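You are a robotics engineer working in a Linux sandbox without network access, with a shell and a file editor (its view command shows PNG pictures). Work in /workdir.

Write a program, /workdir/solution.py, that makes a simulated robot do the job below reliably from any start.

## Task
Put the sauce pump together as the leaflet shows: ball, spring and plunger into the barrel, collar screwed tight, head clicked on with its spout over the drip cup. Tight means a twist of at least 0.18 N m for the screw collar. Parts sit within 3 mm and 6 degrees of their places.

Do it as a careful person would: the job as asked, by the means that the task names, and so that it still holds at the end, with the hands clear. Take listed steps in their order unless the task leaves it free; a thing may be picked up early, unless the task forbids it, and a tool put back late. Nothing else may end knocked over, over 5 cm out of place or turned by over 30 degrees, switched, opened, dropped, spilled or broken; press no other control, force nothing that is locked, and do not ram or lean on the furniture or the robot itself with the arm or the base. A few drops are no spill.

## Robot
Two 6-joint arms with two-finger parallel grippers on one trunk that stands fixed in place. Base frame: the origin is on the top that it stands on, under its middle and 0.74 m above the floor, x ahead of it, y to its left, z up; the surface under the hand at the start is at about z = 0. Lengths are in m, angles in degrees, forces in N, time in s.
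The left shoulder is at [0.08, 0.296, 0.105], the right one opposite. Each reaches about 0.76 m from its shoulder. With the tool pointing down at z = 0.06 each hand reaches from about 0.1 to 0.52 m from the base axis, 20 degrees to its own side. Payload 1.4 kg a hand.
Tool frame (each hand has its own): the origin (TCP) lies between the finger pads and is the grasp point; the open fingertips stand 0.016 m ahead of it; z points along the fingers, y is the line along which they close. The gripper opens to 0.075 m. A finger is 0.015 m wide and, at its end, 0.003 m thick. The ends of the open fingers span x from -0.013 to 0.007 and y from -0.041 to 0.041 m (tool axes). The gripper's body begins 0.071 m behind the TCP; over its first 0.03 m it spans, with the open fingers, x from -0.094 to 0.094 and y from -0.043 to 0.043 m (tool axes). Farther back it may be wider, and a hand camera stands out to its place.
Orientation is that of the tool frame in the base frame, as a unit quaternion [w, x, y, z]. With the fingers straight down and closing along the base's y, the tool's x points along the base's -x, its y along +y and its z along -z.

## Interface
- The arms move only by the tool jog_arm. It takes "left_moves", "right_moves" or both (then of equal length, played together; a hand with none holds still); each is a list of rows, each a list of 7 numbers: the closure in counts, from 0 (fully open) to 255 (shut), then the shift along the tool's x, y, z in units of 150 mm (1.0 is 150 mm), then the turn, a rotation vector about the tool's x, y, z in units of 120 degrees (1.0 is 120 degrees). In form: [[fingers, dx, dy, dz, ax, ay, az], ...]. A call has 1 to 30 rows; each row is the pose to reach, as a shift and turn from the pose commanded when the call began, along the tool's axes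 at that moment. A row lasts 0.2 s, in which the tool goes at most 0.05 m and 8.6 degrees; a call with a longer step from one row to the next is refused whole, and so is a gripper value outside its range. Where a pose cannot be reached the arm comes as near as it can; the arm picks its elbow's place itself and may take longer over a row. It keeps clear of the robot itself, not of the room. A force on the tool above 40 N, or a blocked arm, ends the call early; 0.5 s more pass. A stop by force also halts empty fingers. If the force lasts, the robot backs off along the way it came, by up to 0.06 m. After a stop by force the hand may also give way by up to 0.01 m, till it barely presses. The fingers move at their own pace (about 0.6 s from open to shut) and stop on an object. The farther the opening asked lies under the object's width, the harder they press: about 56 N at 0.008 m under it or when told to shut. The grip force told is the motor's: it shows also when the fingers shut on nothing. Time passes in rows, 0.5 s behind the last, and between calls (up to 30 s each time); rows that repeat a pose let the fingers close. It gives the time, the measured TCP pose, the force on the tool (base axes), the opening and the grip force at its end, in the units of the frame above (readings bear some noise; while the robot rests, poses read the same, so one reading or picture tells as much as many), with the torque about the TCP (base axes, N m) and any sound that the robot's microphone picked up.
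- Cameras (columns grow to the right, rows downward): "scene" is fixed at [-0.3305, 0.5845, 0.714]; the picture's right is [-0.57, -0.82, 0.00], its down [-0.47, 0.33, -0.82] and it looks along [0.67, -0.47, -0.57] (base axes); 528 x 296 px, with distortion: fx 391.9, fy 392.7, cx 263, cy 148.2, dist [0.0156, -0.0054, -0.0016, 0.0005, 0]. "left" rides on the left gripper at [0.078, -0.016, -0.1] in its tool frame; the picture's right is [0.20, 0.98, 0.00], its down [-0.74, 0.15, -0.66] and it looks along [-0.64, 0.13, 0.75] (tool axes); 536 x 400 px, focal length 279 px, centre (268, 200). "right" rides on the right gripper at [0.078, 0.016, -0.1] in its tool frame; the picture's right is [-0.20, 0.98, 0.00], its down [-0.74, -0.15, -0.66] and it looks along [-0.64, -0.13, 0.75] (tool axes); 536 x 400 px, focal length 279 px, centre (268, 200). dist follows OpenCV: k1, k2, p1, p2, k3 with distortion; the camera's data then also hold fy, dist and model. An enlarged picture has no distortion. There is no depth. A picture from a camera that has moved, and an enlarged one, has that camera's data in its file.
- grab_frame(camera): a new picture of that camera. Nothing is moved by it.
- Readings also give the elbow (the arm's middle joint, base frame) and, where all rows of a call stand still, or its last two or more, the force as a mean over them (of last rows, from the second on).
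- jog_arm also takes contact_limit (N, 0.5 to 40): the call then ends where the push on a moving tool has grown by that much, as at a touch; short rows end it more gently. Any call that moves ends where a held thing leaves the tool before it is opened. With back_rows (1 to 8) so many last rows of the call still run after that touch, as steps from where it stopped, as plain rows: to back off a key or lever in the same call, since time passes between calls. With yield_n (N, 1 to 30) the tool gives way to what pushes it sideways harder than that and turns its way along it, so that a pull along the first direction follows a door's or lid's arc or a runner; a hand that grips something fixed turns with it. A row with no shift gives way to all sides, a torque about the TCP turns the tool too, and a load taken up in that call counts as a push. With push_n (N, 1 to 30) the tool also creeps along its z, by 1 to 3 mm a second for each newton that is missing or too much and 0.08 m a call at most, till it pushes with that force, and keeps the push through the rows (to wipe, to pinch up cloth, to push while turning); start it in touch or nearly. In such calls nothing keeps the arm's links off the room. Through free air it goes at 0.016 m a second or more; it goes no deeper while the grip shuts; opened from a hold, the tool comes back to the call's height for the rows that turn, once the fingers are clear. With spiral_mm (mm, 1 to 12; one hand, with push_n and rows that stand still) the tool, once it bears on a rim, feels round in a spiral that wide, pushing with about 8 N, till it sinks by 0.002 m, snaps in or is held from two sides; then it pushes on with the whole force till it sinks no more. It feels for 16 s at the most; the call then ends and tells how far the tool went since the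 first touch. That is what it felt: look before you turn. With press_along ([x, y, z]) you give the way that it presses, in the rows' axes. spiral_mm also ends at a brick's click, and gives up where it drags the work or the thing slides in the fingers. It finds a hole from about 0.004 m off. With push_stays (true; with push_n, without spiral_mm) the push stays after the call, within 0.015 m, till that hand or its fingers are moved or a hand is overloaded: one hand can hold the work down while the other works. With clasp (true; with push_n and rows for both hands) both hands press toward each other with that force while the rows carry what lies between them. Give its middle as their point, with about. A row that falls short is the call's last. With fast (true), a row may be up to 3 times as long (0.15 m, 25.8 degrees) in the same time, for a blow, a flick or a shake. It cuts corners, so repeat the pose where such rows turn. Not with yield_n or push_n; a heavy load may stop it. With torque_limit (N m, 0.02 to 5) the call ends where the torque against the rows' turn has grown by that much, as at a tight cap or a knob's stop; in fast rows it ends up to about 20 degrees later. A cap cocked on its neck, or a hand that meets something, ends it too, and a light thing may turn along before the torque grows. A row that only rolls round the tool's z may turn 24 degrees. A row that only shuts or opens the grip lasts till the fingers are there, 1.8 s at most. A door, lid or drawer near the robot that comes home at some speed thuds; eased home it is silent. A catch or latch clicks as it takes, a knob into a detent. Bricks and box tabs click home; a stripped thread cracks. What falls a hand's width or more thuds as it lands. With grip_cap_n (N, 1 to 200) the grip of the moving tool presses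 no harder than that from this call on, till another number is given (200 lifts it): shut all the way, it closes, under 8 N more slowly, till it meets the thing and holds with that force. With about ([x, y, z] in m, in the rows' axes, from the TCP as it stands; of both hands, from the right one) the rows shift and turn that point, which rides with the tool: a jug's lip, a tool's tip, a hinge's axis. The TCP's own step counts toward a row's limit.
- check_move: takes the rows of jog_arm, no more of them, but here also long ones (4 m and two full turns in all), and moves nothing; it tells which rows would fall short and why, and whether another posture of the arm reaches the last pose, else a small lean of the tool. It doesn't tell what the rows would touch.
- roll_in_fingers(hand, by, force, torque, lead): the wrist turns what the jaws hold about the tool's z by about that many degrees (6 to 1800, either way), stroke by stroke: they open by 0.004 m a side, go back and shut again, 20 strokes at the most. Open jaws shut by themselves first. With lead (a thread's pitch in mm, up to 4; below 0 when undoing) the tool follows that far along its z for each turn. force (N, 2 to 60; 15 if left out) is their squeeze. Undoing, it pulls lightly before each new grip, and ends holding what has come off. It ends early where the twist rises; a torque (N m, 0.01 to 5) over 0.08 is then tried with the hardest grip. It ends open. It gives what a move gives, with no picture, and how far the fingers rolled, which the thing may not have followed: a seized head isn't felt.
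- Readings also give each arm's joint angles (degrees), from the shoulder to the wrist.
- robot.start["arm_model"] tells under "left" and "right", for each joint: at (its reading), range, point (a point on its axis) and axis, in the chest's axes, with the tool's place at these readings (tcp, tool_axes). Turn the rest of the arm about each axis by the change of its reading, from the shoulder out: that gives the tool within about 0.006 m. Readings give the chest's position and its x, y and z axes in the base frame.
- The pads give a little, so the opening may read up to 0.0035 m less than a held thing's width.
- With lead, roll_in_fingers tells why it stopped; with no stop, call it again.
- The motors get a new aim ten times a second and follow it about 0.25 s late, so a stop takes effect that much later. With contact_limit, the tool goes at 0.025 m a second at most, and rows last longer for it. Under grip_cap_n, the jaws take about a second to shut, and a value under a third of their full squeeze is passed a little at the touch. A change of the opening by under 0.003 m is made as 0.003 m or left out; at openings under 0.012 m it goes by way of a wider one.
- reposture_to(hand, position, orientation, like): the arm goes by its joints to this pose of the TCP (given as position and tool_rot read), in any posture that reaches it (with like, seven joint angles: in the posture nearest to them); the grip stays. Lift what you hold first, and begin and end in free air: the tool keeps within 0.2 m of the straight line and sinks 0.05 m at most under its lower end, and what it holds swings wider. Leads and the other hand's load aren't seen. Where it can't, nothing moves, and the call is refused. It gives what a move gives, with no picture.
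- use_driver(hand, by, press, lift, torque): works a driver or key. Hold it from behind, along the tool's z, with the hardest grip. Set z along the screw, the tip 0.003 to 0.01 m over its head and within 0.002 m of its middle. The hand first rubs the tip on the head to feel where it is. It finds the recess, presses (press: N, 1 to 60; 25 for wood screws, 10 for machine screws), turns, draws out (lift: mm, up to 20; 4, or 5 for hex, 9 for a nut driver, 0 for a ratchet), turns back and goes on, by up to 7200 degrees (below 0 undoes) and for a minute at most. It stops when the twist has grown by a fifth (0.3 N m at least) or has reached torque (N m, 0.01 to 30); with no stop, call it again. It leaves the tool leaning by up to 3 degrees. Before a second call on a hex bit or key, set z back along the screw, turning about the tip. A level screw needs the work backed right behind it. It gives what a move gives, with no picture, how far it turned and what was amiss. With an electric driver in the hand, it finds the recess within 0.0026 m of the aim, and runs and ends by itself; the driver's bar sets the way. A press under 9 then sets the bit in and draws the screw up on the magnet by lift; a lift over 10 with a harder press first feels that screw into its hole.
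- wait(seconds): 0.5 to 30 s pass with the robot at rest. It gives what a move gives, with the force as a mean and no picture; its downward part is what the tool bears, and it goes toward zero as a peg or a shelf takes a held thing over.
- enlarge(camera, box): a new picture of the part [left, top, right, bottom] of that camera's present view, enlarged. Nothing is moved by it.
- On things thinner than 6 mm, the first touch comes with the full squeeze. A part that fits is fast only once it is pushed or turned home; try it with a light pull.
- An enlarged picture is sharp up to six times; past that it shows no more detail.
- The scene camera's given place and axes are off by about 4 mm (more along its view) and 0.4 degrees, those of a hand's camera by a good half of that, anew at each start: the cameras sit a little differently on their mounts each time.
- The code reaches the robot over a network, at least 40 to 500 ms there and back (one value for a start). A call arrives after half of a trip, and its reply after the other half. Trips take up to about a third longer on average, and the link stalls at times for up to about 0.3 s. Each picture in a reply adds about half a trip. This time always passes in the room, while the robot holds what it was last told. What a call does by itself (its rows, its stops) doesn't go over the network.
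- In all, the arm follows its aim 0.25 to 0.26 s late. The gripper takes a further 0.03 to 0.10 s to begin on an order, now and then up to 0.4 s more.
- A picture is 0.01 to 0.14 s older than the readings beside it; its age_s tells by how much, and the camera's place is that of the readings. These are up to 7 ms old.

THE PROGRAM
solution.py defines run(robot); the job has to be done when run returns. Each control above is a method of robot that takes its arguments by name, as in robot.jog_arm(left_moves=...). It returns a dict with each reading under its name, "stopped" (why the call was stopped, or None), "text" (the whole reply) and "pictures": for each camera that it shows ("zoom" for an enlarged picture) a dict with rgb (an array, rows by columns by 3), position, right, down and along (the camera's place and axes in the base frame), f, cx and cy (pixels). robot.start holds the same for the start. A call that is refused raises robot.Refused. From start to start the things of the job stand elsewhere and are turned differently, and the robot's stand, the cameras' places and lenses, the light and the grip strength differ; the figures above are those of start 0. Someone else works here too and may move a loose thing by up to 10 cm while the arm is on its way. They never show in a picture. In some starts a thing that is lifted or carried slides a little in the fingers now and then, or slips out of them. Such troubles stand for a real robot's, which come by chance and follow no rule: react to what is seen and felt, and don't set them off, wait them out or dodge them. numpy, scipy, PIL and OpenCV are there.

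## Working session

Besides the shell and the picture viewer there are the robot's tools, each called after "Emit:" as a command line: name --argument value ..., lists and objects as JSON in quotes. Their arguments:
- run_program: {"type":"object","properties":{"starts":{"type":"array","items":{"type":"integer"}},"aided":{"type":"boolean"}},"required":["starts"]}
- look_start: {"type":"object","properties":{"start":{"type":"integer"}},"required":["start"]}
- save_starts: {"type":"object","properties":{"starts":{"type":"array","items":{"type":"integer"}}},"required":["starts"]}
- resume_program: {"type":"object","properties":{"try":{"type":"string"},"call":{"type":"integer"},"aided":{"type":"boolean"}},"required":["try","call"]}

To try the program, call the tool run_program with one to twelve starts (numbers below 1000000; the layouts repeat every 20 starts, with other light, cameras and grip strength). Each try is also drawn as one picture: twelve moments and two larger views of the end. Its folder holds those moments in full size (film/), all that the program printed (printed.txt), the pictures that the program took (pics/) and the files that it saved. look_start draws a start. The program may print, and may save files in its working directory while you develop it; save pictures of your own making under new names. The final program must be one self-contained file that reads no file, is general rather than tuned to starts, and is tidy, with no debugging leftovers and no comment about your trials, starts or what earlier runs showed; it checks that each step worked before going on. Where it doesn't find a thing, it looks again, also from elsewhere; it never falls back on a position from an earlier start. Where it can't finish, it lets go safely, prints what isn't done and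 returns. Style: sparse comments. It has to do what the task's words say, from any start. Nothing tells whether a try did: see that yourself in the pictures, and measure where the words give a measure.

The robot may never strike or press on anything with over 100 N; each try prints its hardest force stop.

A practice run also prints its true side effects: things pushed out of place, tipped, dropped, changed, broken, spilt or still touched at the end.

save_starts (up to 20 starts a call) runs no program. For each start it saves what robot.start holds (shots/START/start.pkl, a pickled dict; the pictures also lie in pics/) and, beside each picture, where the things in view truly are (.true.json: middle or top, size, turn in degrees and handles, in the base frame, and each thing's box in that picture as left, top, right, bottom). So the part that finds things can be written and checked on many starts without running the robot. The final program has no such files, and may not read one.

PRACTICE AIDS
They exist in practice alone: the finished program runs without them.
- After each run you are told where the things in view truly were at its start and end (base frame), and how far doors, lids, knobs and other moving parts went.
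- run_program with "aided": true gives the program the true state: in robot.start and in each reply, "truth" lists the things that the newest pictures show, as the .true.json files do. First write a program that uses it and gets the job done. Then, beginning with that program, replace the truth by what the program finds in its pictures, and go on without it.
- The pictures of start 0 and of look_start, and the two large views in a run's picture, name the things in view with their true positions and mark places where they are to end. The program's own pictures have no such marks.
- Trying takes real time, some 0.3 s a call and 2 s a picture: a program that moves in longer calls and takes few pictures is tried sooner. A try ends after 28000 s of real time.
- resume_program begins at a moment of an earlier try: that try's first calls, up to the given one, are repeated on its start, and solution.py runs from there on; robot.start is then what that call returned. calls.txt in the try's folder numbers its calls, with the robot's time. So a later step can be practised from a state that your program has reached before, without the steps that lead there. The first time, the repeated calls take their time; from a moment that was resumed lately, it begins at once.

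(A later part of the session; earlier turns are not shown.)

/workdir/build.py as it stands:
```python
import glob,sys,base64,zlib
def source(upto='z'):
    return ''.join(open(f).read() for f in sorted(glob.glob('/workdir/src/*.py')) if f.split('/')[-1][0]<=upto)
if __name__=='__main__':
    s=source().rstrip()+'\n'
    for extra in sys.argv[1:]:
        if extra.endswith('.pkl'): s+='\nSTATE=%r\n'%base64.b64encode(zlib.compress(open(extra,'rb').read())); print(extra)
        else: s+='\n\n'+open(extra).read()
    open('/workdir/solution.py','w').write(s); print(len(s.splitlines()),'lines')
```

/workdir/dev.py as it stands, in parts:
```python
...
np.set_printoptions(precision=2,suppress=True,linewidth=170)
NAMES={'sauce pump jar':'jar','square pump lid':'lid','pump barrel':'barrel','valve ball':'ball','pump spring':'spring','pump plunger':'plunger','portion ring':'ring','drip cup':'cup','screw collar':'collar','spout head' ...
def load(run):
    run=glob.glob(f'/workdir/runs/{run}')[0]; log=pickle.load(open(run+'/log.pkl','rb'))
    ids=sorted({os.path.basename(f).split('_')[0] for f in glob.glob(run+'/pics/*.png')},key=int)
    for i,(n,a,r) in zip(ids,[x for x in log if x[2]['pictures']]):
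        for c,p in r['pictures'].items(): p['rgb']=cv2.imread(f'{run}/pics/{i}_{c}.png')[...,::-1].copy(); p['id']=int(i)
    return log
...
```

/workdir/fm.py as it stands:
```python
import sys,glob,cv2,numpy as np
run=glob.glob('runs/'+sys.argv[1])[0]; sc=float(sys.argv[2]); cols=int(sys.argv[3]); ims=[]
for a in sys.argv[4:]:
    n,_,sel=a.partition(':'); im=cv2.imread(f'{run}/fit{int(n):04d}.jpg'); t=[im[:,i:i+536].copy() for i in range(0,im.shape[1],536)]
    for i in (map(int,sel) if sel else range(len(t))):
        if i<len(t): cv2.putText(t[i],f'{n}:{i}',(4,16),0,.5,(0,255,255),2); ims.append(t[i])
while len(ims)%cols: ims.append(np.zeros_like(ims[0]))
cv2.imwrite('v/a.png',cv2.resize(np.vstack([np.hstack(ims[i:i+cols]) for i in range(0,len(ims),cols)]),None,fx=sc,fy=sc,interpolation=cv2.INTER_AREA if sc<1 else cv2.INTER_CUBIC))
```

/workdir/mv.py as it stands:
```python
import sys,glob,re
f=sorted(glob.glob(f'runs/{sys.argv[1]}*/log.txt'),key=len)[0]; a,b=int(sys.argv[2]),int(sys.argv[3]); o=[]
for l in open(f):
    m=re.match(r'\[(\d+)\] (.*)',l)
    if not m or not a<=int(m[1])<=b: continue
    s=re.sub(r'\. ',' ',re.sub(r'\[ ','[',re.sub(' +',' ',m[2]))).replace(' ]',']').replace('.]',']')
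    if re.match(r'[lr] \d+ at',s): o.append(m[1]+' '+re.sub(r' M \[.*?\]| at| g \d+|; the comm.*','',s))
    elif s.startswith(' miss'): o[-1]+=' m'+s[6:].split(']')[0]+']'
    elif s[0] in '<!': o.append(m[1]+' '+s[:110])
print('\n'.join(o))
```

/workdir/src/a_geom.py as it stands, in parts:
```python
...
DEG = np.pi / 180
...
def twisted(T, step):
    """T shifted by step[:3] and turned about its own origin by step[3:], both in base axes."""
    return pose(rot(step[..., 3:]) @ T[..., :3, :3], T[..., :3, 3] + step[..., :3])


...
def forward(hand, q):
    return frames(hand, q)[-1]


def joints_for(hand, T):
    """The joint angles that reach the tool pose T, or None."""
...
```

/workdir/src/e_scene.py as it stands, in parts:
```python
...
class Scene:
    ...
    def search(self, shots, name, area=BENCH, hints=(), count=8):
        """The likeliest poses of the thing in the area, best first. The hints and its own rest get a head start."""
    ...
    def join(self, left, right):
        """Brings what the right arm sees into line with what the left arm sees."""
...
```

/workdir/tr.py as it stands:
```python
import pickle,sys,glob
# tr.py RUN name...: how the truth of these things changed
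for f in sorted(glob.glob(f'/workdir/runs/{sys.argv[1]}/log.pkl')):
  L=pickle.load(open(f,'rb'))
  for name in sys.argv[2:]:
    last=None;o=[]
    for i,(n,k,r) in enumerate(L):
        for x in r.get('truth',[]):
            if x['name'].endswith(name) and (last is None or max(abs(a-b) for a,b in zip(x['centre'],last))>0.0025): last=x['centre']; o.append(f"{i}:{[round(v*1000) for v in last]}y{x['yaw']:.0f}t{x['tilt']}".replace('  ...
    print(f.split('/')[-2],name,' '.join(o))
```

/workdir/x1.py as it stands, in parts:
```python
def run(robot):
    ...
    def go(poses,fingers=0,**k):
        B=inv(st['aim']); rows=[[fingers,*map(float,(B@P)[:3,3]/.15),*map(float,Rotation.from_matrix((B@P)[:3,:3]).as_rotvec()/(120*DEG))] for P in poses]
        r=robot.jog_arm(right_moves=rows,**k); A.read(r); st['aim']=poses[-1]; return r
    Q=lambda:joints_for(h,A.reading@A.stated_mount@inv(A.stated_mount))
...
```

```bash
cd /workdir && cat src/b_shapes.py | sed -n 1,279p
```

```text
# ---------------------------------------------------------------- shapes

class Solid:
    """A convex body."""

    def __init__(self, corners, opaque):
        hull = ConvexHull(corners)
        self.corners, self.faces, self.opaque = corners[hull.vertices], corners[hull.simplices], opaque
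        self.planes = np.unique(hull.equations.round(6), axis=0)
        self.middle = (corners.min(0) + corners.max(0)) / 2
        self.radius = norm(corners - self.middle, axis=1).max()

    def distance(self, points):
        return (points @ self.planes[:, :3].T + self.planes[:, 3]).max(1)

    def hides(self, eye, rays, margin):
        slope = rays @ self.planes[:, :3].T + 1e-12
        t = (margin - self.planes[:, :3] @ eye - self.planes[:, 3]) / slope
        return np.where(slope < 0, t, 0).max(1, initial=0) < np.where(slope > 0, t, 1).min(1, initial=1)

    def surface(self, spacing):
        points = [self.corners]
        for face in self.faces:
            n = int(norm(face - np.roll(face, 1, 0), axis=1).max() / spacing * 2) + 1
            points.append(np.array([(i, j, n - i - j) for i in range(n + 1) for j in range(n + 1 - i)]) @ face / n)
        points = np.vstack(points)
        _, first = np.unique((points / spacing).round(), axis=0, return_index=True)
        return points[first]


def circle(radius, z, count=24, at=(0, 0)):
    a = np.arange(count) * 2 * np.pi / count
    return np.c_[at[0] + radius * np.cos(a), at[1] + radius * np.sin(a), np.full(count, z)]


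class Shape:
    """Edges to look for, coloured spots and convex solids.

    An edge sample holds a point, a direction, a radius (for the outline of something round)
    and whether it can be expected to show from any side.
    """
    SPACING = 1.0

    def __init__(self, colour=None):
        self.edges, self.solids, self.colour = np.zeros((0, 8)), [], colour
        self.spots = np.zeros((0, 3))

    def curve(self, points, radius=0, plain=True):
        points = np.array(points, float)
        run = np.r_[0, np.cumsum(norm(np.diff(points, axis=0), axis=1))]
        at = np.linspace(0, run[-1], int(run[-1] / self.SPACING) + 2)
        points = np.stack([np.interp(at, run, c) for c in points.T], 1) * MM
        for r in {radius, -radius}:
            tail = np.tile([r * MM, plain], (len(at) - 1, 1))
            samples = np.c_[(points[1:] + points[:-1]) / 2, unit(np.diff(points, axis=0)), tail]
            self.edges = np.vstack([self.edges, samples])
        return self

    def loop(self, points, plain=True):
        return self.curve([*points, points[0]], 0, plain)

    def ring(self, radius, z, at=(0, 0), plain=True):
        return self.loop(circle(radius, z, 96, at), plain)

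    def rectangle(self, x, y, z, plain=True):
        return self.loop([(x[0], y[0], z), (x[1], y[0], z), (x[1], y[1], z), (x[0], y[1], z)], plain)

    def solid(self, corners, opaque=True):
        self.solids.append(Solid(np.array(corners, float) * MM, opaque))
        return self

    def block(self, x, y, z, opaque=True):
        return self.solid(list(itertools.product(x, y, z)), opaque)

    def bar(self, a, b, radius, opaque=True, sides=24):
        rim = circle(radius, 0, sides) @ swing(UP, unit(np.subtract(b, a) + 1e-6)).T
        return self.solid(np.vstack([rim + a, rim + b]), opaque)

    def box(self, x, y, z):
        for corner in itertools.product(x, y):
            self.curve([(*corner, z[0]), (*corner, z[1])], plain=False)
        return self.rectangle(x, y, z[1]).rectangle(x, y, z[0], plain=False).block(x, y, z)

    def rod(self, a, b, radius, opaque=True):
        return self.curve([a, b], radius).bar(a, b, radius, opaque)

    def drum(self, radius, z, at=(0, 0), bevel=0, opaque=True):
        self.curve([(*at, z[0]), (*at, z[1] - bevel)], radius).ring(radius, z[0], at, plain=False)
        for drop in (0, bevel) if bevel > 2 else (bevel / 3,):
            self.ring(radius - bevel + drop, z[1] - drop, at)
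        levels = [(radius, z[0]), (radius, z[1] - bevel), (radius - bevel, z[1])]
        return self.solid(np.vstack([circle(r, h, at=at) for r, h in levels]), opaque)

    def paint(self, points):
        self.spots = np.vstack([self.spots, np.array(points) * MM])
        return self

    def finish(self, spacing=4):
        self.edges = self.edges[np.argsort(np.arange(len(self.edges)) * 0.618034 % 1)]
        self.plain = self.edges[self.edges[:, 7] > 0].astype(np.float32)
        self.corners = np.vstack([s.corners for s in self.solids])
        self.skin = np.vstack([s.surface(spacing * MM) for s in self.solids])
        self.middle = (self.corners.min(0) + self.corners.max(0)) / 2
        self.radius = norm(self.corners - self.middle, axis=1).max()
        return self


def board_shape():
    grid = list(itertools.product((-75, -25, 25, 75), (-105, -35, 35, 105), (9,)))
    return Shape("wood").box((-85, 85), (-115, 115), (0, 9)).paint(grid)


def jar_shape():
    half = (-55.5, 55.5)
    jar = Shape("dark").box((-61.7, 61.7), (-137.4, 61.1), (0, 11.7)).ring(23, 11.7, (0, -101.3))
    jar.rectangle(half, half, 108).rectangle(half, half, 100, plain=False).block(half, half, (11.7, 108), False)
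    return jar.paint(list(itertools.product((-50, 0, 50), (-128, -70, -30, 40), (11.7,))))


def lid_shape():
    lid = Shape("dark").box((-56.8, 56.8), (-56.8, 56.8), (8, 11.9)).block((-50, 50), (-50, 50), (0, 8))
    lid.rectangle((-50, 50), (-50, 50), 0, plain=False).drum(20.9, (12, 34), bevel=1.4).ring(17, 34)
    return lid.paint(list(itertools.product((-48, -20, 20, 48), (-48, -20, 20, 48), (12,))))


def barrel_shape():
    barrel = Shape("clear").rod((0, 0, 3), (0, 0, 105), 15, opaque=False).bar((0, 0, 0), (0, 0, 3), 13, opaque=False)
    barrel.ring(13, 0, plain=False).drum(19.3, (105, 119), bevel=1).ring(13.5, 119)
    return barrel.paint([(0, 0, z) for z in range(8, 100, 8)])


def spring_shape():
    height = np.linspace(2.5, 57.5, 400)
    angle = 2 * np.pi * (height - 30) / 6.05
    spring = Shape("busy").curve(np.c_[10 * np.cos(angle), 10 * np.sin(angle), height], 0.85)
    for z in (0.9, 59.1):
        spring.curve(circle(10, z, 48)[np.arange(49) % 48], 0.85)
    spring.bar((0, 0, 0), (0, 0, 60), 11, opaque=False)
    return spring.paint([(0, 0, z) for z in range(4, 60, 4)])


def ball_shape():
    ball = Shape()
    for a in np.arange(12) * 15 * DEG:
        for axis in np.eye(3):
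            d = rot(axis * a) @ np.roll(axis, 1) * 0.1
            ball.curve([(0, 0, 7) - d, (0, 0, 7) + d], 7)
    return ball.solid(np.vstack([circle(6.9 * np.sin(a), 7 + 6.9 * np.cos(a), 12) for a in np.arange(7) * 30 * DEG]))


def head_shape():
    head = Shape("orange").drum(15.7, (0, 17.5)).drum(18.9, (17.5, 27.4), bevel=2.1)
    spout = [(0, -19, 19.3), (0, -92, 18.8)]
    head.rod(*spout, 4.5).curve(spout, 4.5).rod((0, -102, 12), (0, -102, 3), 4.5)
    return head.bar((0, -92, 18.8), (0, -102, 12), 4.5).paint(np.vstack([circle(13, 27, 10), circle(4, 27, 3)]))


def cup_shape():
    cup = Shape().drum(22, (1.6, 9.7)).drum(25.6, (13.3, 30.5)).ring(24.5, 30.5, plain=False)
    return cup.solid(np.vstack([circle(22, 9.7), circle(25.6, 13.3)])).solid(np.vstack([circle(20.4, 0), circle(22, 1.6)]))


def leaflet_shape():
    face = [(-210, 0, 0), (210, 0, 0), (210, 134, 265), (-210, 134, 265)]
    spots = [(x, z * 134 / 265, z) for x in (-203, 203) for z in range(10, 260, 30)] + [(x, 3, 6) for x in range(-180, 200, 30)]
    return Shape("paper").loop(face).solid(face + [(-210, 193, 0), (210, 193, 0)]).paint(spots)


@lru_cache(None)
def shape_of(name):
    return {
        "left board": lambda: board_shape().box((-75, 75), (35.5, 85.5), (9, 39))
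        .ring(16, 39, (42, 60.5)).ring(12.4, 39, (-42, 60.5)),
        "right board": lambda: board_shape().box((-11.8, 11.8), (68.2, 91.8), (9, 21.3))
        .drum(7, (9, 31), (-48, 80), bevel=2),
        "leaflet": leaflet_shape,
        "jar": jar_shape,
        "lid": lid_shape,
        "barrel": barrel_shape,
        "ball": ball_shape,
        "spring": spring_shape,
        "plunger": lambda: Shape("blue").drum(9.5, (0, 21)).drum(11.3, (2, 7.7)).drum(11.3, (21.2, 29.2))
        .drum(6, (29, 99)).drum(4.5, (99, 113), bevel=2).paint(circle(9, 29, 8)),
        "collar": lambda: Shape("teal").drum(25.8, (0, 36), bevel=2.8).ring(6.7, 36).paint(circle(17, 36, 12)),
        "ring": lambda: Shape("red").drum(12.9, (0, 12)).ring(6.5, 12).paint(circle(10, 12, 12)),
        "head": head_shape,
        "cup": cup_shape,
        "berth of the spout": lambda: Shape().block((-12, 12), (-114, -19), (7, 31)).block((-12, 12), (-114, -90), (-4, 7)),
    }[name]().finish(10 if name in ("left board", "right board", "leaflet", "jar") else 4)


# The camera's side of a finger and its slanted far side; y counts outward from the pad.
FINGER_EDGE = np.array([(7.7, 22.7, -53.2), (7.9, 6.3, -14.4), (7.8, 1.4, 12.9)])
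FINGER_BACK = np.array([(2.5, -0.4, 13.8), (-3.3, -0.7, 12.5), (-15.8, -0.7, -1.5),
                        (-30, 0, -17.7), (-47.5, 1, -37.7)])


@lru_cache(None)
def finger_shape(side):
    tip = [(7, 0, 16), (7, 3, 16), (-4, 0, 16), (-4, 3, 16), (-14, 0, 3), (-14, 3, 3),
           (8, 0, -14), (8, 6.5, -14), (-27, 0, -14), (-27, 5, -14)]
    root = tip[6:] + [(8, 0, -60), (8, 23, -60), (8, 23, -53), (-68, 0, -60), (-68, 14, -60), (-30, 23, -60)]
    flip = np.array([1, side, 1])
    finger = Shape().solid(tip * flip).solid(root * flip).curve(FINGER_EDGE * flip).curve(FINGER_BACK * flip)
    if side < 0:
        finger.block((-30, 8), (-26, 37), (-69, -60)).block((-94, -30), (-26, 0), (-69, -60))
    else:
        finger.block((-30, 8), (0, 26), (-69, -60)).block((-94, -30), (-37, 26), (-69, -60))
    return finger.finish(5)


@lru_cache(None)
def palm_shape(side):
    palm = Shape().block((-94, 8), (-45, 45), (-100, -69)).bar((-44, 0, -100), (-44, 0, -166), 33, sides=12)
    camera = np.array(list(itertools.product((-18, 18), (-18, 18), (-26, 2)))) @ ry(-41 * DEG).T
    palm.solid(camera + (78.4, -16.2 * side, -100.5), opaque=False)
    return palm.bar((-14, 0, -128), (80, -16 * side, -122), 14, opaque=False, sides=8).finish(10)


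@lru_cache(None)
def link_shape(index):
    bars = {0: [((0, 0, -105), (0, 0, 35), 56)],
            1: [((0, 0, 0), (0, 0, 264), 32), ((0, -42, 264), (0, 42, 264), 36)],
            2: [((0, 0, 0), (45, 0, 60), 32), ((45, 0, 60), (245, 0, 60), 28), ((245, -42, 60), (245, 42, 60), 34)],
            3: [((0, 0, 0), (74, 0, 0), 34), ((74, 0, -35), (74, 0, 75), 34)],
            "mast": [((-10, 0, 0), (-10, 0, 60), 48), ((-10, 0, 60), (-60, 0, 600), 25)]}[index]
    link = Shape()
    for a, b, radius in bars:
        link.bar(a, b, radius, sides=10)
    return link.finish(20)


def hand_bodies(hand, tool, width):
    fingers = [(finger_shape(side), tool @ shift(0, side * width / 2, 0)) for side in (1, -1)]
    return fingers + [(palm_shape(SIDE[hand]), tool)]


def link_bodies(links):
    return [(link_shape(i), T) for i, T in enumerate(links[:4])]


def skin_of(bodies):
    return np.vstack([apply(T, shape.skin) for shape, T in bodies])


def hidden(eye, points, bodies, margin):
    """Which of the points lie behind one of the (shape, pose) bodies."""
    result = np.zeros(len(points), bool)
    for shape, T in bodies:
        back = inv(T)
        origin = apply(back, eye)
        rays = (points - eye) @ T[:3, :3]
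        lengths = norm(rays, axis=1) + 1e-9
        for solid in shape.solids:
            if solid.opaque:
                offset = solid.middle - origin
                along = np.clip(rays @ offset / lengths, 0, lengths)
                near = offset @ offset - 2 * along * (rays @ offset) / lengths + along ** 2 < (solid.radius + 0.003) ** 2
                near &= ~result
                result[near] = solid.hides(origin, rays[near], margin)
    return result


def gap(points, bodies, far=0.03):
    """The least distance from the points to the bodies, up to far."""
    least = far
    low, high = points.min(0), points.max(0)
    for shape, T in bodies:
        middle = apply(T, shape.middle)
        if norm(np.maximum(0, np.maximum(low - middle, middle - high))) < shape.radius + least:
            local = (points - T[:3, 3]) @ T[:3, :3]
            squares = (local * local).sum(1)
            for solid in shape.solids:
                near = squares - 2 * local @ solid.middle < (solid.radius + far) ** 2 - solid.middle @ solid.middle
                if near.any():
                    least = min(least, solid.distance(local[near]).min())
    return least
```

```bash
cd /workdir && python3 - <<'E'
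import glob,re
for d in sorted(glob.glob('runs/02[0134]_*')):
    rows=[];stage='survey'
    for l in open(d+'/log.txt'):
        m=re.match(r'\[(\d+)\] (.*)',l)
        if not m: continue
        if m[2].startswith('====='): stage=m[2].split()[1]
        if m[2].startswith('adjust') and stage=='survey' and ' jar s' in m[2]:
            rows.append(re.search(r'jar s(\S+)',m[2])[1])
    lo=[]
    stage='survey'
    for l in open(d+'/log.txt'):
        m=re.match(r'\[(\d+)\] (.*)',l)
        if not m: continue
        if m[2].startswith('====='): stage=m[2].split()[1]
        if m[2].startswith('adjust') and stage!='survey' and ' jar s' in m[2]:
            v=[(a,float(b),float(c)) for a,b,c in re.findall(r'(\w+) s(\d\.\d+)/(\d+)',m[2])]
            v=v if '= check' in l else v[:-1]
            lo.append((round(sum(b*(c+5) for a,b,c in v)/max(1,sum(c for a,b,c in v)),2),int(m[1])))
    print(d[5:],' '.join(rows[1:]),'| later lowest',sorted(lo)[:3])
E
python3 tr.py '02[0134]_*' jar | awk 'NF>3'
```

```text
020_start0 0.69/634 0.77/671 0.78/448 | later lowest [(0.66, 232), (0.67, 352), (0.69, 312)]
020_start12 0.74/628 0.70/575 0.74/577 0.77/411 | later lowest [(0.7, 673), (0.71, 220), (0.71, 289)]
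020_start13 0.76/589 0.72/586 0.80/481 | later lowest [(0.68, 213), (0.72, 292), (0.75, 791)]
020_start2 0.71/570 0.69/571 0.65/381 | later lowest [(0.64, 225), (0.68, 563), (0.7, 252)]
020_start3 0.72/630 0.79/658 0.81/394 | later lowest [(0.67, 218), (0.69, 269), (0.72, 374)]
020_start9 0.72/542 0.68/538 0.64/309 | later lowest [(0.57, 571), (0.66, 233), (0.69, 264)]
021_start1 0.86/397 0.89/429 0.94/219 | later lowest [(0.66, 513), (0.66, 522), (0.72, 493)]
021_start10 0.74/356 0.85/304 0.86/302 0.85/137 | later lowest [(0.62, 335), (0.65, 218), (0.7, 487)]
021_start11 0.77/520 0.74/506 0.73/534 0.76/542 0.78/383 | later lowest [(0.71, 617), (0.71, 626), (0.73, 232)]
021_start4 0.75/414 0.88/335 0.47/140 0.64/315 | later lowest [(0.66, 502), (0.69, 493), (0.71, 566)]
021_start5 0.83/425 0.84/366 0.93/215 | later lowest [(0.72, 485), (0.75, 237), (0.76, 290)]
021_start6 0.90/448 0.84/284 0.91/92 | later lowest [(0.63, 469), (0.64, 460), (0.67, 557)]
021_start7 0.77/497 0.75/451 0.88/274 | later lowest [(0.69, 212), (0.72, 134), (0.75, 582)]
021_start8 0.83/411 0.79/332 0.85/393 0.91/246 | later lowest [(0.69, 633), (0.69, 885), (0.7, 673)]
023_start14 0.86/446 0.90/365 0.90/212 | later lowest [(0.56, 222), (0.64, 619), (0.69, 637)]
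023_start15 0.65/719 0.79/717 0.70/722 0.83/530 | later lowest [(0.65, 354), (0.67, 233), (0.68, 524)]
023_start16 0.78/329 0.73/296 0.84/290 0.93/102 | later lowest [(0.69, 505), (0.73, 232), (0.75, 599)]
023_start17 0.81/499 0.84/439 0.89/184 | later lowest [(0.6, 594), (0.68, 478), (0.69, 487)]
023_start18 0.82/363 0.85/314 0.92/108 | later lowest [(0.66, 269), (0.72, 308), (0.73, 288)]
023_start19 0.85/491 0.83/370 0.89/419 0.84/213 | later lowest [(0.66, 605), (0.69, 614), (0.7, 815)]
023_start25 0.84/484 0.90/372 0.94/160 | later lowest [(0.6, 573), (0.75, 582), (0.78, 241)]
023_start28 0.77/451 0.84/330 0.86/257 | later lowest [(0.75, 294), (0.75, 325), (0.76, 251)]
024_start18 0.78/560 0.79/485 0.89/298 | later lowest [(0.72, 206), (0.77, 257), (0.8, 285)]
024_start20 0.85/517 0.87/381 0.92/265 | later lowest [(0.43, 184), (0.46, 193), (0.47, 224)]
024_start22 0.74/515 0.82/446 0.96/250 | later lowest [(0.66, 208), (0.69, 648), (0.72, 235)]
024_start23 0.81/534 0.73/482 0.79/222 | later lowest [(0.0, 205), (0.72, 164), (0.82, 131)]
024_start25 0.80/647 0.77/532 0.79/591 0.86/366 | later lowest [(0.75, 251), (0.78, 224), (0.79, 209)]
024_start28 0.59/636 0.47/485 0.49/537 0.35/532 | later lowest []
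024_start29 0.74/490 0.76/474 0.83/214 | later lowest [(0.69, 217), (0.73, 244), (0.75, 611)]
024_start34 0.83/666 0.78/637 0.80/512 | later lowest [(0.75, 496), (0.76, 731), (0.77, 613)]
024_start39 0.83/662 0.79/554 0.89/385 | later lowest [(0.71, 584), (0.71, 625), (0.75, 213)]
024_start51 0.75/610 0.76/586 0.76/301 | later lowest [(0.7, 211), (0.74, 133), (0.77, 167)]
024_start25 jar 0:[207,50,54]y-95t0 11:[264,23,54]y-95t0
024_start28 jar 0:[319,-59,54]y-93t0 61:[367,-71,54]y-93t0 138:[370,-94,54]y-106t0
```

```bash
cd /workdir && cat src/c_vision.py
```

```text
# ---------------------------------------------------------------- pictures

def ramp(x, low, high):
    return np.clip((x - low) / (high - low), 0, 1)


class Image:
    """One picture of a shot, as log brightness relative to the table's grey."""
    DIRECTIONS = 8

    def __init__(self, shot, picture):
        self.shot, self.f = shot, float(picture["f"])
        self.centre = np.array([picture["cx"], picture["cy"]]) - 0.5
        self.rgb = np.asarray(picture["rgb"])
        self.size = np.array(self.rgb.shape[1::-1])
        self.log = cv2.GaussianBlur(np.log(self.rgb.astype(np.float32) + 25), (0, 0), 0.7)
        self.cache, self.open, self.unexplained = {}, None, 1

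    def project(self, points):
        local = (points - self.shot.camera[:3, 3]) @ self.shot.camera[:3, :3]
        return self.centre + self.f * local[..., :2] / np.maximum(local[..., 2:], 1e-3)

    def contains(self, points, border=4):
        pixels = self.project(points)
        return ((pixels > border) & (pixels < self.size - 1 - border)).all(-1)

    def rays(self, cell):
        u, v = np.meshgrid(*(np.arange(cell / 2, n, cell) - c for n, c in zip(self.size, self.centre + 0.5)))
        return np.dstack([u / self.f, v / self.f, np.ones_like(u)]) @ self.shot.camera[:3, :3].T

    def open_view(self):
        """1 where the robot does not block the view."""
        if self.open is None:
            rays, eye = self.rays(4), self.shot.camera[:3, 3]
            blocked = hidden(eye, eye + 0.6 * rays.reshape(-1, 3), self.shot.robot_bodies(), 2 * MM)
            blocked = cv2.dilate(blocked.reshape(rays.shape[:2]).astype(np.uint8), np.ones((2, 2)))
            self.open = 1 - cv2.resize(blocked, tuple(self.size), interpolation=cv2.INTER_NEAREST)
        return self.open

    def ignore(self, bodies):
        """Leaves what these bodies explain out of the evidence. Of flat solids that is only the rim."""
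        self.cache, self.unexplained = {}, np.ones(self.size[::-1], np.uint8)
        for shape, T in bodies:
            for solid in shape.solids:
                points = apply(T, solid.corners)
                if apply(inv(self.shot.camera), points)[:, 2].min() > 0.01:
                    hull = cv2.convexHull(self.project(points).astype(np.int32))
                    cv2.polylines(self.unexplained, [hull], True, 0, 4)
                    if points[:, 2].max() > 13 * MM:
                        cv2.fillConvexPoly(self.unexplained, hull, 0)
                    else:
                        top = points[points[:, 2] > points[:, 2].mean()]
                        cv2.polylines(self.unexplained, [cv2.convexHull(self.project(top).astype(np.int32))], True, 0, 4)

    def edge_strength(self):
        gx, gy = (cv2.Sobel(self.log, cv2.CV_32F, *order, scale=0.25) for order in ((1, 0), (0, 1)))
        gx, gy = (np.dstack([g.mean(2), 2 * (g - g.mean(2, keepdims=True))]) for g in (gx, gy))
        xx, yy, xy = (gx * gx).sum(2), (gy * gy).sum(2), (gx * gy).sum(2)
        power = np.hypot(xx - yy, 2 * xy)
        return power / (power + 0.07 ** 2), np.arctan2(2 * xy, xx - yy) / 2 + np.pi / 2

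    def colour_share(self, colour):
        r, g, b = (self.log - self.shot.arm.grey).transpose(2, 0, 1)
        if colour == "busy":
            return ramp(cv2.GaussianBlur(self.edge_strength()[0], (0, 0), 2.5), 0.25, 0.7) * ramp(abs(r - g), 0.4, 0.25)
        return {"wood": ramp(r - b, 0.15, 0.35) * ramp(r - g, 0.5, 0.35),
                "paper": ramp(r - b, 0.03, 0.12) * ramp(g, -0.3, -0.1),
                "dark": ramp(g, -0.15, -0.55) * ramp(abs(r - g), 0.35, 0.2) * ramp(r - b, 0.4, 0.2),
                "clear": ramp(b - r, 0.04, 0.14) * ramp(g, -0.4, -0.2),
                "blue": ramp(b - r, 0.35, 0.7) * ramp(b - g, 0.1, 0.3),
                "teal": ramp(g - r, 0.15, 0.4) * ramp(b - g, 0.35, 0.2),
                "red": ramp(r - g, 0.45, 0.75) * ramp(g - b, 0.35, 0.2),
                "orange": ramp(r - g, 0.25, 0.45) * ramp(g - b, 0.15, 0.35)}[colour]

    def layer(self, kind, level):
        """Evidence for edges by direction, or for a colour, in cells of 2**level pixels."""
        if (kind, level) not in self.cache:
            cell, free = 2 ** level, self.open_view() * self.unexplained

            def shrink(a, pool):
                a = cv2.dilate(a, np.ones((cell, cell)), anchor=(0, 0)) if pool else cv2.blur(a, (cell, cell), anchor=(0, 0))
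                return a[::cell, ::cell]

            seen = shrink(free.astype(np.float32), False)
            if kind == "seen":
                layers = [seen]
            elif kind == "edges":
                strength, angle = self.edge_strength()
                layers = []
                for k in range(self.DIRECTIONS):
                    off = abs(wrap(angle - k * np.pi / self.DIRECTIONS, np.pi))
                    pooled = shrink((strength * free * ramp(off, 26 * DEG, 12 * DEG)).astype(np.float32), True)
                    pooled = cv2.GaussianBlur(pooled, (0, 0), 0.7) - 0.7 * cv2.GaussianBlur(pooled, (0, 0), 4)
                    layers.append(pooled * seen)
            else:
                layers = [shrink((self.colour_share(kind) * free).astype(np.float32), False) - 0.6 * seen]
            self.cache[kind, level] = np.pad(np.array(layers, np.float16), ((0, 0), (1, 1), (1, 1)))
        return self.cache[kind, level]

    def sample(self, kind, level, local, channel=0):
        layer, cell = self.layer(kind, level), 2 ** level
        scale = np.float32(self.f / cell) / np.maximum(local[:, 2], 0.01)
        u, v = (np.clip(local[:, i] * scale + np.float32((self.centre[i] + 0.5) / cell + 1), 0, layer.shape[2 - i] - 1)
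                for i in (0, 1))
        return layer[channel, v.astype(np.int32), u.astype(np.int32)].sum(1, dtype=np.float32)

    def evidence(self, shape, poses, blur, edges):
        """For each pose: the sums of edge and of colour evidence, and of how much of each is in view."""
        T = (inv(self.shot.camera) @ poses).astype(np.float32)
        middle = T[:, :3, :3] @ shape.middle + T[:, :3, 3]
        slack = shape.radius + middle[:, 2:] * self.size / 2 / self.f
        off = middle[:, :2] - middle[:, 2:] * (self.size / 2 - self.centre) / self.f
        near = (abs(off) < slack).all(1) & (middle[:, 2] > 0.03) & (norm(middle, axis=1) < 0.48)
        sums = np.zeros((4, len(poses)), np.float32)
        if near.any() and len(edges):
            R, origin = T[near, :3, :3], T[near, :3, 3:]
            level = int(np.clip(np.log2(blur * self.f / np.median(middle[near, 2])).round(), 0, 5))
            P, D = R @ edges[:, :3].T + origin, R @ edges[:, 3:6].T
            side = np.cross(D, P, axis=1)
            P += side * (edges[:, 6] / (norm(side, axis=1, keepdims=True) + np.float32(1e-9)))
            direction = np.rint(np.arctan2(side[:, 0], -side[:, 1]) * np.float32(self.DIRECTIONS / np.pi))
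            sums[0, near] = self.sample("edges", level, P, direction.astype(np.int32) % self.DIRECTIONS) / len(edges)
            sums[1, near] = self.sample("seen", level, P) / len(edges)
            if len(shape.spots):
                P = R @ shape.spots.T.astype(np.float32) + origin
                sums[2, near] = self.sample(shape.colour, level, P) / len(shape.spots)
                sums[3, near] = self.sample("seen", level, P) / len(shape.spots)
        return sums

    def visible_edges(self, shape, T, bodies):
        """The edge samples of a shape that this picture should show."""
        eye = self.shot.camera[:3, 3]
        spacing = max(5 * norm(apply(T, shape.middle) - eye) / self.f, 1.2 * MM)
        edges = shape.edges[:max(40, int(len(shape.edges) * Shape.SPACING * MM / spacing))]
        edges = edges[self.contains(outline(edges, T, eye)[0])]
        points = outline(edges, T, eye)[0]
        keep = ~hidden(eye, points, self.shot.robot_bodies(), 1.5 * MM)
        keep[keep] = ~hidden(eye, points[keep], bodies, -0.35 * MM)
        return edges[keep]

    def find_edges(self, edges, T, reach):
        """For each sample: its point, its normal, the way to the best edge nearby, its clarity, the pixel size."""
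        points, along, normal = outline(edges, T, self.shot.camera[:3, 3])
        pixel = 1e-4 / norm(self.project(points + 1e-4 * normal) - self.project(points), axis=1)
        pixel = np.maximum(pixel, 0.1 * MM)
        width = np.maximum(reach / pixel, 1.2)
        half = int(min(2.2 * width.max(), 60)) + 2
        steps = np.arange(-half - 2, half + 3)
        profile = 0
        for side in (-1.2, 0, 1.2):
            offsets = steps[:, None] * normal[:, None] + side * along[:, None]
            at = self.project(points[:, None] + offsets * pixel[:, None, None]).astype(np.float32)
            profile = profile + cv2.remap(self.log, at, None, cv2.INTER_LINEAR, borderMode=cv2.BORDER_REPLICATE) / 3
        slope = profile[:, 2:] - profile[:, :-2]
        grey = slope.mean(2, keepdims=True)
        strength = np.sqrt(grey[..., 0] ** 2 + 4 * ((slope - grey) ** 2).sum(2))
        inner, steps = strength[:, 1:-1], steps[2:-2]
        merit = ((inner >= strength[:, :-2]) & (inner >= strength[:, 2:])) * inner / (inner + 0.1)
        best = (merit * np.exp(-0.5 * (steps / width[:, None]) ** 2)).argmax(1)
        a, b, c = (strength[np.arange(len(best)), best + i] for i in range(3))
        way = steps[best] + np.clip(0.5 * (a - c) / np.minimum(a - 2 * b + c, -1e-6), -0.5, 0.5)
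        return points, normal, way * pixel, b * b / (b * b + 0.05 ** 2), pixel


class Match:
    """A thing's edge samples against one picture."""

    def __init__(self, image, edges, T, reach):
        self.points, self.normal, self.way, clarity, pixel = image.find_edges(edges, T, reach)
        noise = np.hypot(0.7 * pixel, 0.3 * MM)
        self.weight, self.scale = clarity / (1.5 * noise) ** 2, np.maximum(reach / 2.5, noise)
        self.tally = np.array([(clarity * (abs(self.way) < 1.3 * noise)) @ edges[:, 7], edges[:, 7].sum()])

    def slopes(self, pivot):
        return np.c_[self.normal, np.cross(self.points - pivot, self.normal)]


def robust_step(prior, moved, terms):
    """The step that best meets the terms (unknowns, slopes, match), and what is then known of it."""
    step = np.zeros(len(moved))
    for _ in range(4):
        H, g = prior.copy(), -prior @ moved
        for at, J, match in terms:
            weighted = J.T * (match.weight / (1 + ((match.way - J @ step[at]) / match.scale) ** 2) ** 2)
            H[np.ix_(at, at)] += weighted @ J
            g[at] += weighted @ match.way
        step = np.linalg.solve(H, g)
    return step, H


class Doubt:
    """How far a thing's pose may be off: a step along given axes about a point of it, and a spin."""

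    def __init__(self, step, spin=0.01, axes=np.eye(3), pivot=None):
        self.deviation, self.axes, self.pivot = np.r_[step, spin * DEG], axes, pivot

    def frame(self, shape, T):
        return pose(self.axes, apply(T, shape.middle if self.pivot is None else self.pivot))

    def moved(self, shape, T, steps):
        frame = self.frame(shape, T)
        return frame @ twisted(np.eye(4), steps[..., :6]) @ inv(frame) @ T @ pose(rot(steps[..., 6:] * UP))

    def knowledge(self, shape, T):
        lever = np.cross(self.axes.T, T[:3, 3] - self.frame(shape, T)[:3, 3]).T
        root = np.block([[self.axes, lever, np.zeros((3, 1))], [np.zeros((3, 3)), self.axes, T[:3, 2:3]]]) * self.deviation
        return inv(root @ root.T)


def outline(edges, T, eye):
    """Points, directions and normals of edge samples as seen from the eye."""
    points, along = apply(T, edges[:, :3]), edges[:, 3:6] @ T[:3, :3].T
    normal = np.cross(along, points - eye)
    distance = norm(normal, axis=1, keepdims=True) + 1e-9
    normal, radius = normal / distance, edges[:, 6:7]
    return points + normal * radius / np.sqrt(np.maximum(1 - (radius / distance) ** 2, 0.5)), along, normal


class Shot:
    """What one hand's camera saw from one place."""
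    knowledge = np.diag(spread(0.4, 0.4, 0.12, 0.12) ** -2)

    def __init__(self, arm, other, picture):
        self.arm, self.q, self.width = arm, arm.q, arm.width
        self.other_bodies = other.bodies()
        axes = Rotation.from_matrix(np.c_[picture["right"], picture["down"], picture["along"]])
        self.reading = pose(axes.as_matrix(), picture["position"])
        self.residue = np.zeros(6)
        self.images = [Image(self, picture)]
        self.place()

    def place(self):
        self.camera = twisted(self.arm.true_camera(self.reading, self.q), self.residue)

    def tool(self):
        return self.camera @ inv(self.arm.mount)

    def robot_bodies(self):
        return hand_bodies(self.arm.hand, self.tool(), self.width) + self.other_bodies


def likeness(images, shape, poses, blur, count=60):
    """How well each of the poses explains the images; poses may be a function of the image."""
    edges, edges_seen, colour, colour_seen = sum(
        image.evidence(shape, poses(image) if callable(poses) else poses, blur, shape.plain[:count]) for image in images)
    slack = 0.25 * min(len(images), 4)
    return edges / (edges_seen + slack) + 0.4 * colour / (colour_seen + slack)


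def climb(merit, deviation, blurs, rng, count=300):
    """Cross-entropy search for the step with the greatest merit(steps, blur)."""
    mean, covariance = np.zeros(len(deviation)), np.diag(deviation ** 2)
    for blur in blurs:
        steps = rng.multivariate_normal(mean, covariance, count)
        steps[0] = mean
        merits = merit(steps, blur) - 0.002 * ((steps / deviation) ** 2).sum(1)
        elite = steps[np.argsort(-merits)[:count // 12]]
        mean, covariance = elite.mean(0), np.cov(elite.T) * 1.2 + 0.1 * covariance
    return mean
```

```bash
cd /workdir && python3 mv.py 024_start51 528 548; python3 - <<'E'
from dev import *
log=pickle.load(open('runs/024_start51/log.pkl','rb'))
n,k,r=log[545]; print(len(k['right_moves']),r['text'][:600])
prev=log[544][1]['aim']; T0=forward('right',prev)
for row in k['right_moves']:
    T=T0@twisted(np.eye(4),np.array(row[1:])*np.repeat([0.15,120*DEG],3)); print((T[:3,3]*1000).round(),np.degrees(joints_for('right',T)).round(),end=' | ')
for i in (543,544,545,548,556):
    print(i,[ (x['centre'],x['yaw'],x['tilt']) for x in log[i][2].get('truth',[]) if x['name']=='spout head'])
E
ls runs/024_start51/film | head -20; python3 fm.py 024_start51 0.8 3 557 848 941
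```

```text
531 < check ring (array([0.9, -0.1, 1.1, 0]), 'ring[0.354, 0.021, 0.161]y51.0t0')
532 l 11 [249.9 323.7 195.1] F [-2 -1.9 -3] w 73.3 
533 r 14 [194.4 -238.9 67.1] F [0.9 1.7 0.2] w 37.8 
534 r 2 [194.1 -239.4 67] F [0.6 1.5 0] w 59.8 
537 r 2 [192.2 -238 62.2] F [-1.9 1.1 -1.3] w 59.8 
538 r 2 [194.8 -235.8 51] F [0.4 0.3 1.1] w 59.8 
539 r 1 [193.2 -235.4 45.3] F [0.5 -1.8 0.9] w 59.8  m[1 -0.7 -0.4]
540 r 1 [193.8 -234.7 40.7] F [-0.2 -0.3 0.6] w 59.8  m[0.4 -1.4 -0.7]
541 r 1 [194.7 -235.6 35.2] F [0.3 0.8 1.6] w 59.8  m[-0.5 -0.5 0.9]
542 r 1 [194.2 -235.9 32.6] F [1 0.9 1.1] w 59.8  m[-0 -0.3 0.4]
543 r 2 [194.1 -236 32.5] F [0.2 0.6 1.8] w 36.2 {'grip_cap_n': 50} 
543 < grasp head ('right', 'cost 2.3 tilt 5')
544 r 12 [193.6 -235.9 77.3] F [-0.2 0.1 -1.3] w 36.2 
545 r 20 [178.5 -214.9 70.3] F [1.8 0.1 -0.2] w 0.0 stopped in row 15 (right hand): the held thing left the tool
545 !! set_down the right arm was stopped: stopped in row 15 (right hand): the held thing left the tool; the comma
545 !! carry head the right arm was stopped: stopped in row 15 (right hand): the held thing left the tool; the com
546 r 5 [178.4 -215.3 111.7] F [-0.8 -0.8 -1.4] w 0.0 
547 r 24 [193.8 -248.7 94.7] F [-0.5 0.3 0.5] w 0.0 
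20 time: 853.6
left_position: [0.2501, 0.3236, 0.2005]
left_tool_rot: [0.173, -0.061, 0.983, 0.008]
left_wrist_force: [-0.7, -0.5, -0.9]
left_torque: [0.0, -0.05, -0.05]
left_gripper_width: 0.0733
left_grip_force: 0.0
left_joint angles: [-7.4, -23.1, 0.0, 105.1, 78.0, 89.6, -0.2]
left_elbow: [-0.023, 0.289, 0.348]
right_position: [0.1751, -0.2148, 0.0678]
right_tool_rot: [0.014, 0.385, 0.923, -0.016]
right_wrist_force: [1.8, 0.1, -0.2]
right_torque: [-0.03, -0.02, 0.07]
right_gripper_width: 0.0
right_grip_force: 39.6
right_joint angles: [22.9, -25.6, 0.0, 137.0, 68.7, 92.4, 68.2]
right_elbow: [-0
[ 186. -235.   75.] [ 18. -21.  43.  67.   0.  30.] | [ 184. -233.   74.] [ 19. -21.  43.  67.  -0.  32.] | [ 183. -232.   73.] [ 19. -22.  44.  68.  -0.  35.] | [ 181. -231.   73.] [ 19. -22.  44.  68.  -1.  38.] | [ 180. -229.   72.] [ 20. -22.  44.  68.  -1.  41.] | [ 179. -228.   72.] [ 20. -23.  45.  68.  -1.  44.] | [ 178. -226.   71.] [ 20. -23.  45.  68.  -1.  47.] | [ 177. -225.   70.] [ 21. -23.  45.  68.  -2.  50.] | [ 176. -224.   69.] [ 21. -24.  46.  68.  -2.  52.] | [ 175. -223.   69.] [ 21. -24.  46.  68.  -2.  55.] | [ 175. -222.   68.] [ 22. -25.  46.  68.  -2.  58.] | [ 174. -221.   67.] [ 22. -25.  47.  69.  -2.  61.] | [ 173. -220.   66.] [ 22. -25.  47.  69.  -3.  64.] | [ 173. -219.   66.] [ 22. -26.  48.  69.  -3.  67.] | [ 173. -218.   65.] [ 23. -26.  48.  69.  -3.  70.] | [ 172. -218.   64.] [ 23. -27.  48.  69.  -3.  72.] | [ 172. -217.   63.] [ 23. -27.  49.  69.  -4.  75.] | [ 172. -216.   62.] [ 24. -27.  49.  69.  -4.  78.] | [ 172. -216.   61.] [ 24. -28.  49.  69.  -4.  81.] | [ 172. -216.   61.] [ 24. -28.  50.  69.  -4.  84.] | 543 [([0.228, -0.263, 0.013], 50.0, 3)]
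544 [([0.228, -0.263, 0.057], 50.0, 3)]
545 [([0.161, -0.282, 0.013], -23.0, 81)]
548 [([0.161, -0.282, 0.013], -23.0, 81)]
556 [([0.161, -0.282, 0.013], -23.0, 81)]
00_0s.png
01_46s.png
02_149s.png
03_210s.png
04_325s.png
05_506s.png
06_774s.png
07_1013s.png
08_1288s.png
09_1514s.png
10_1890s.png
11_2324s.png
```

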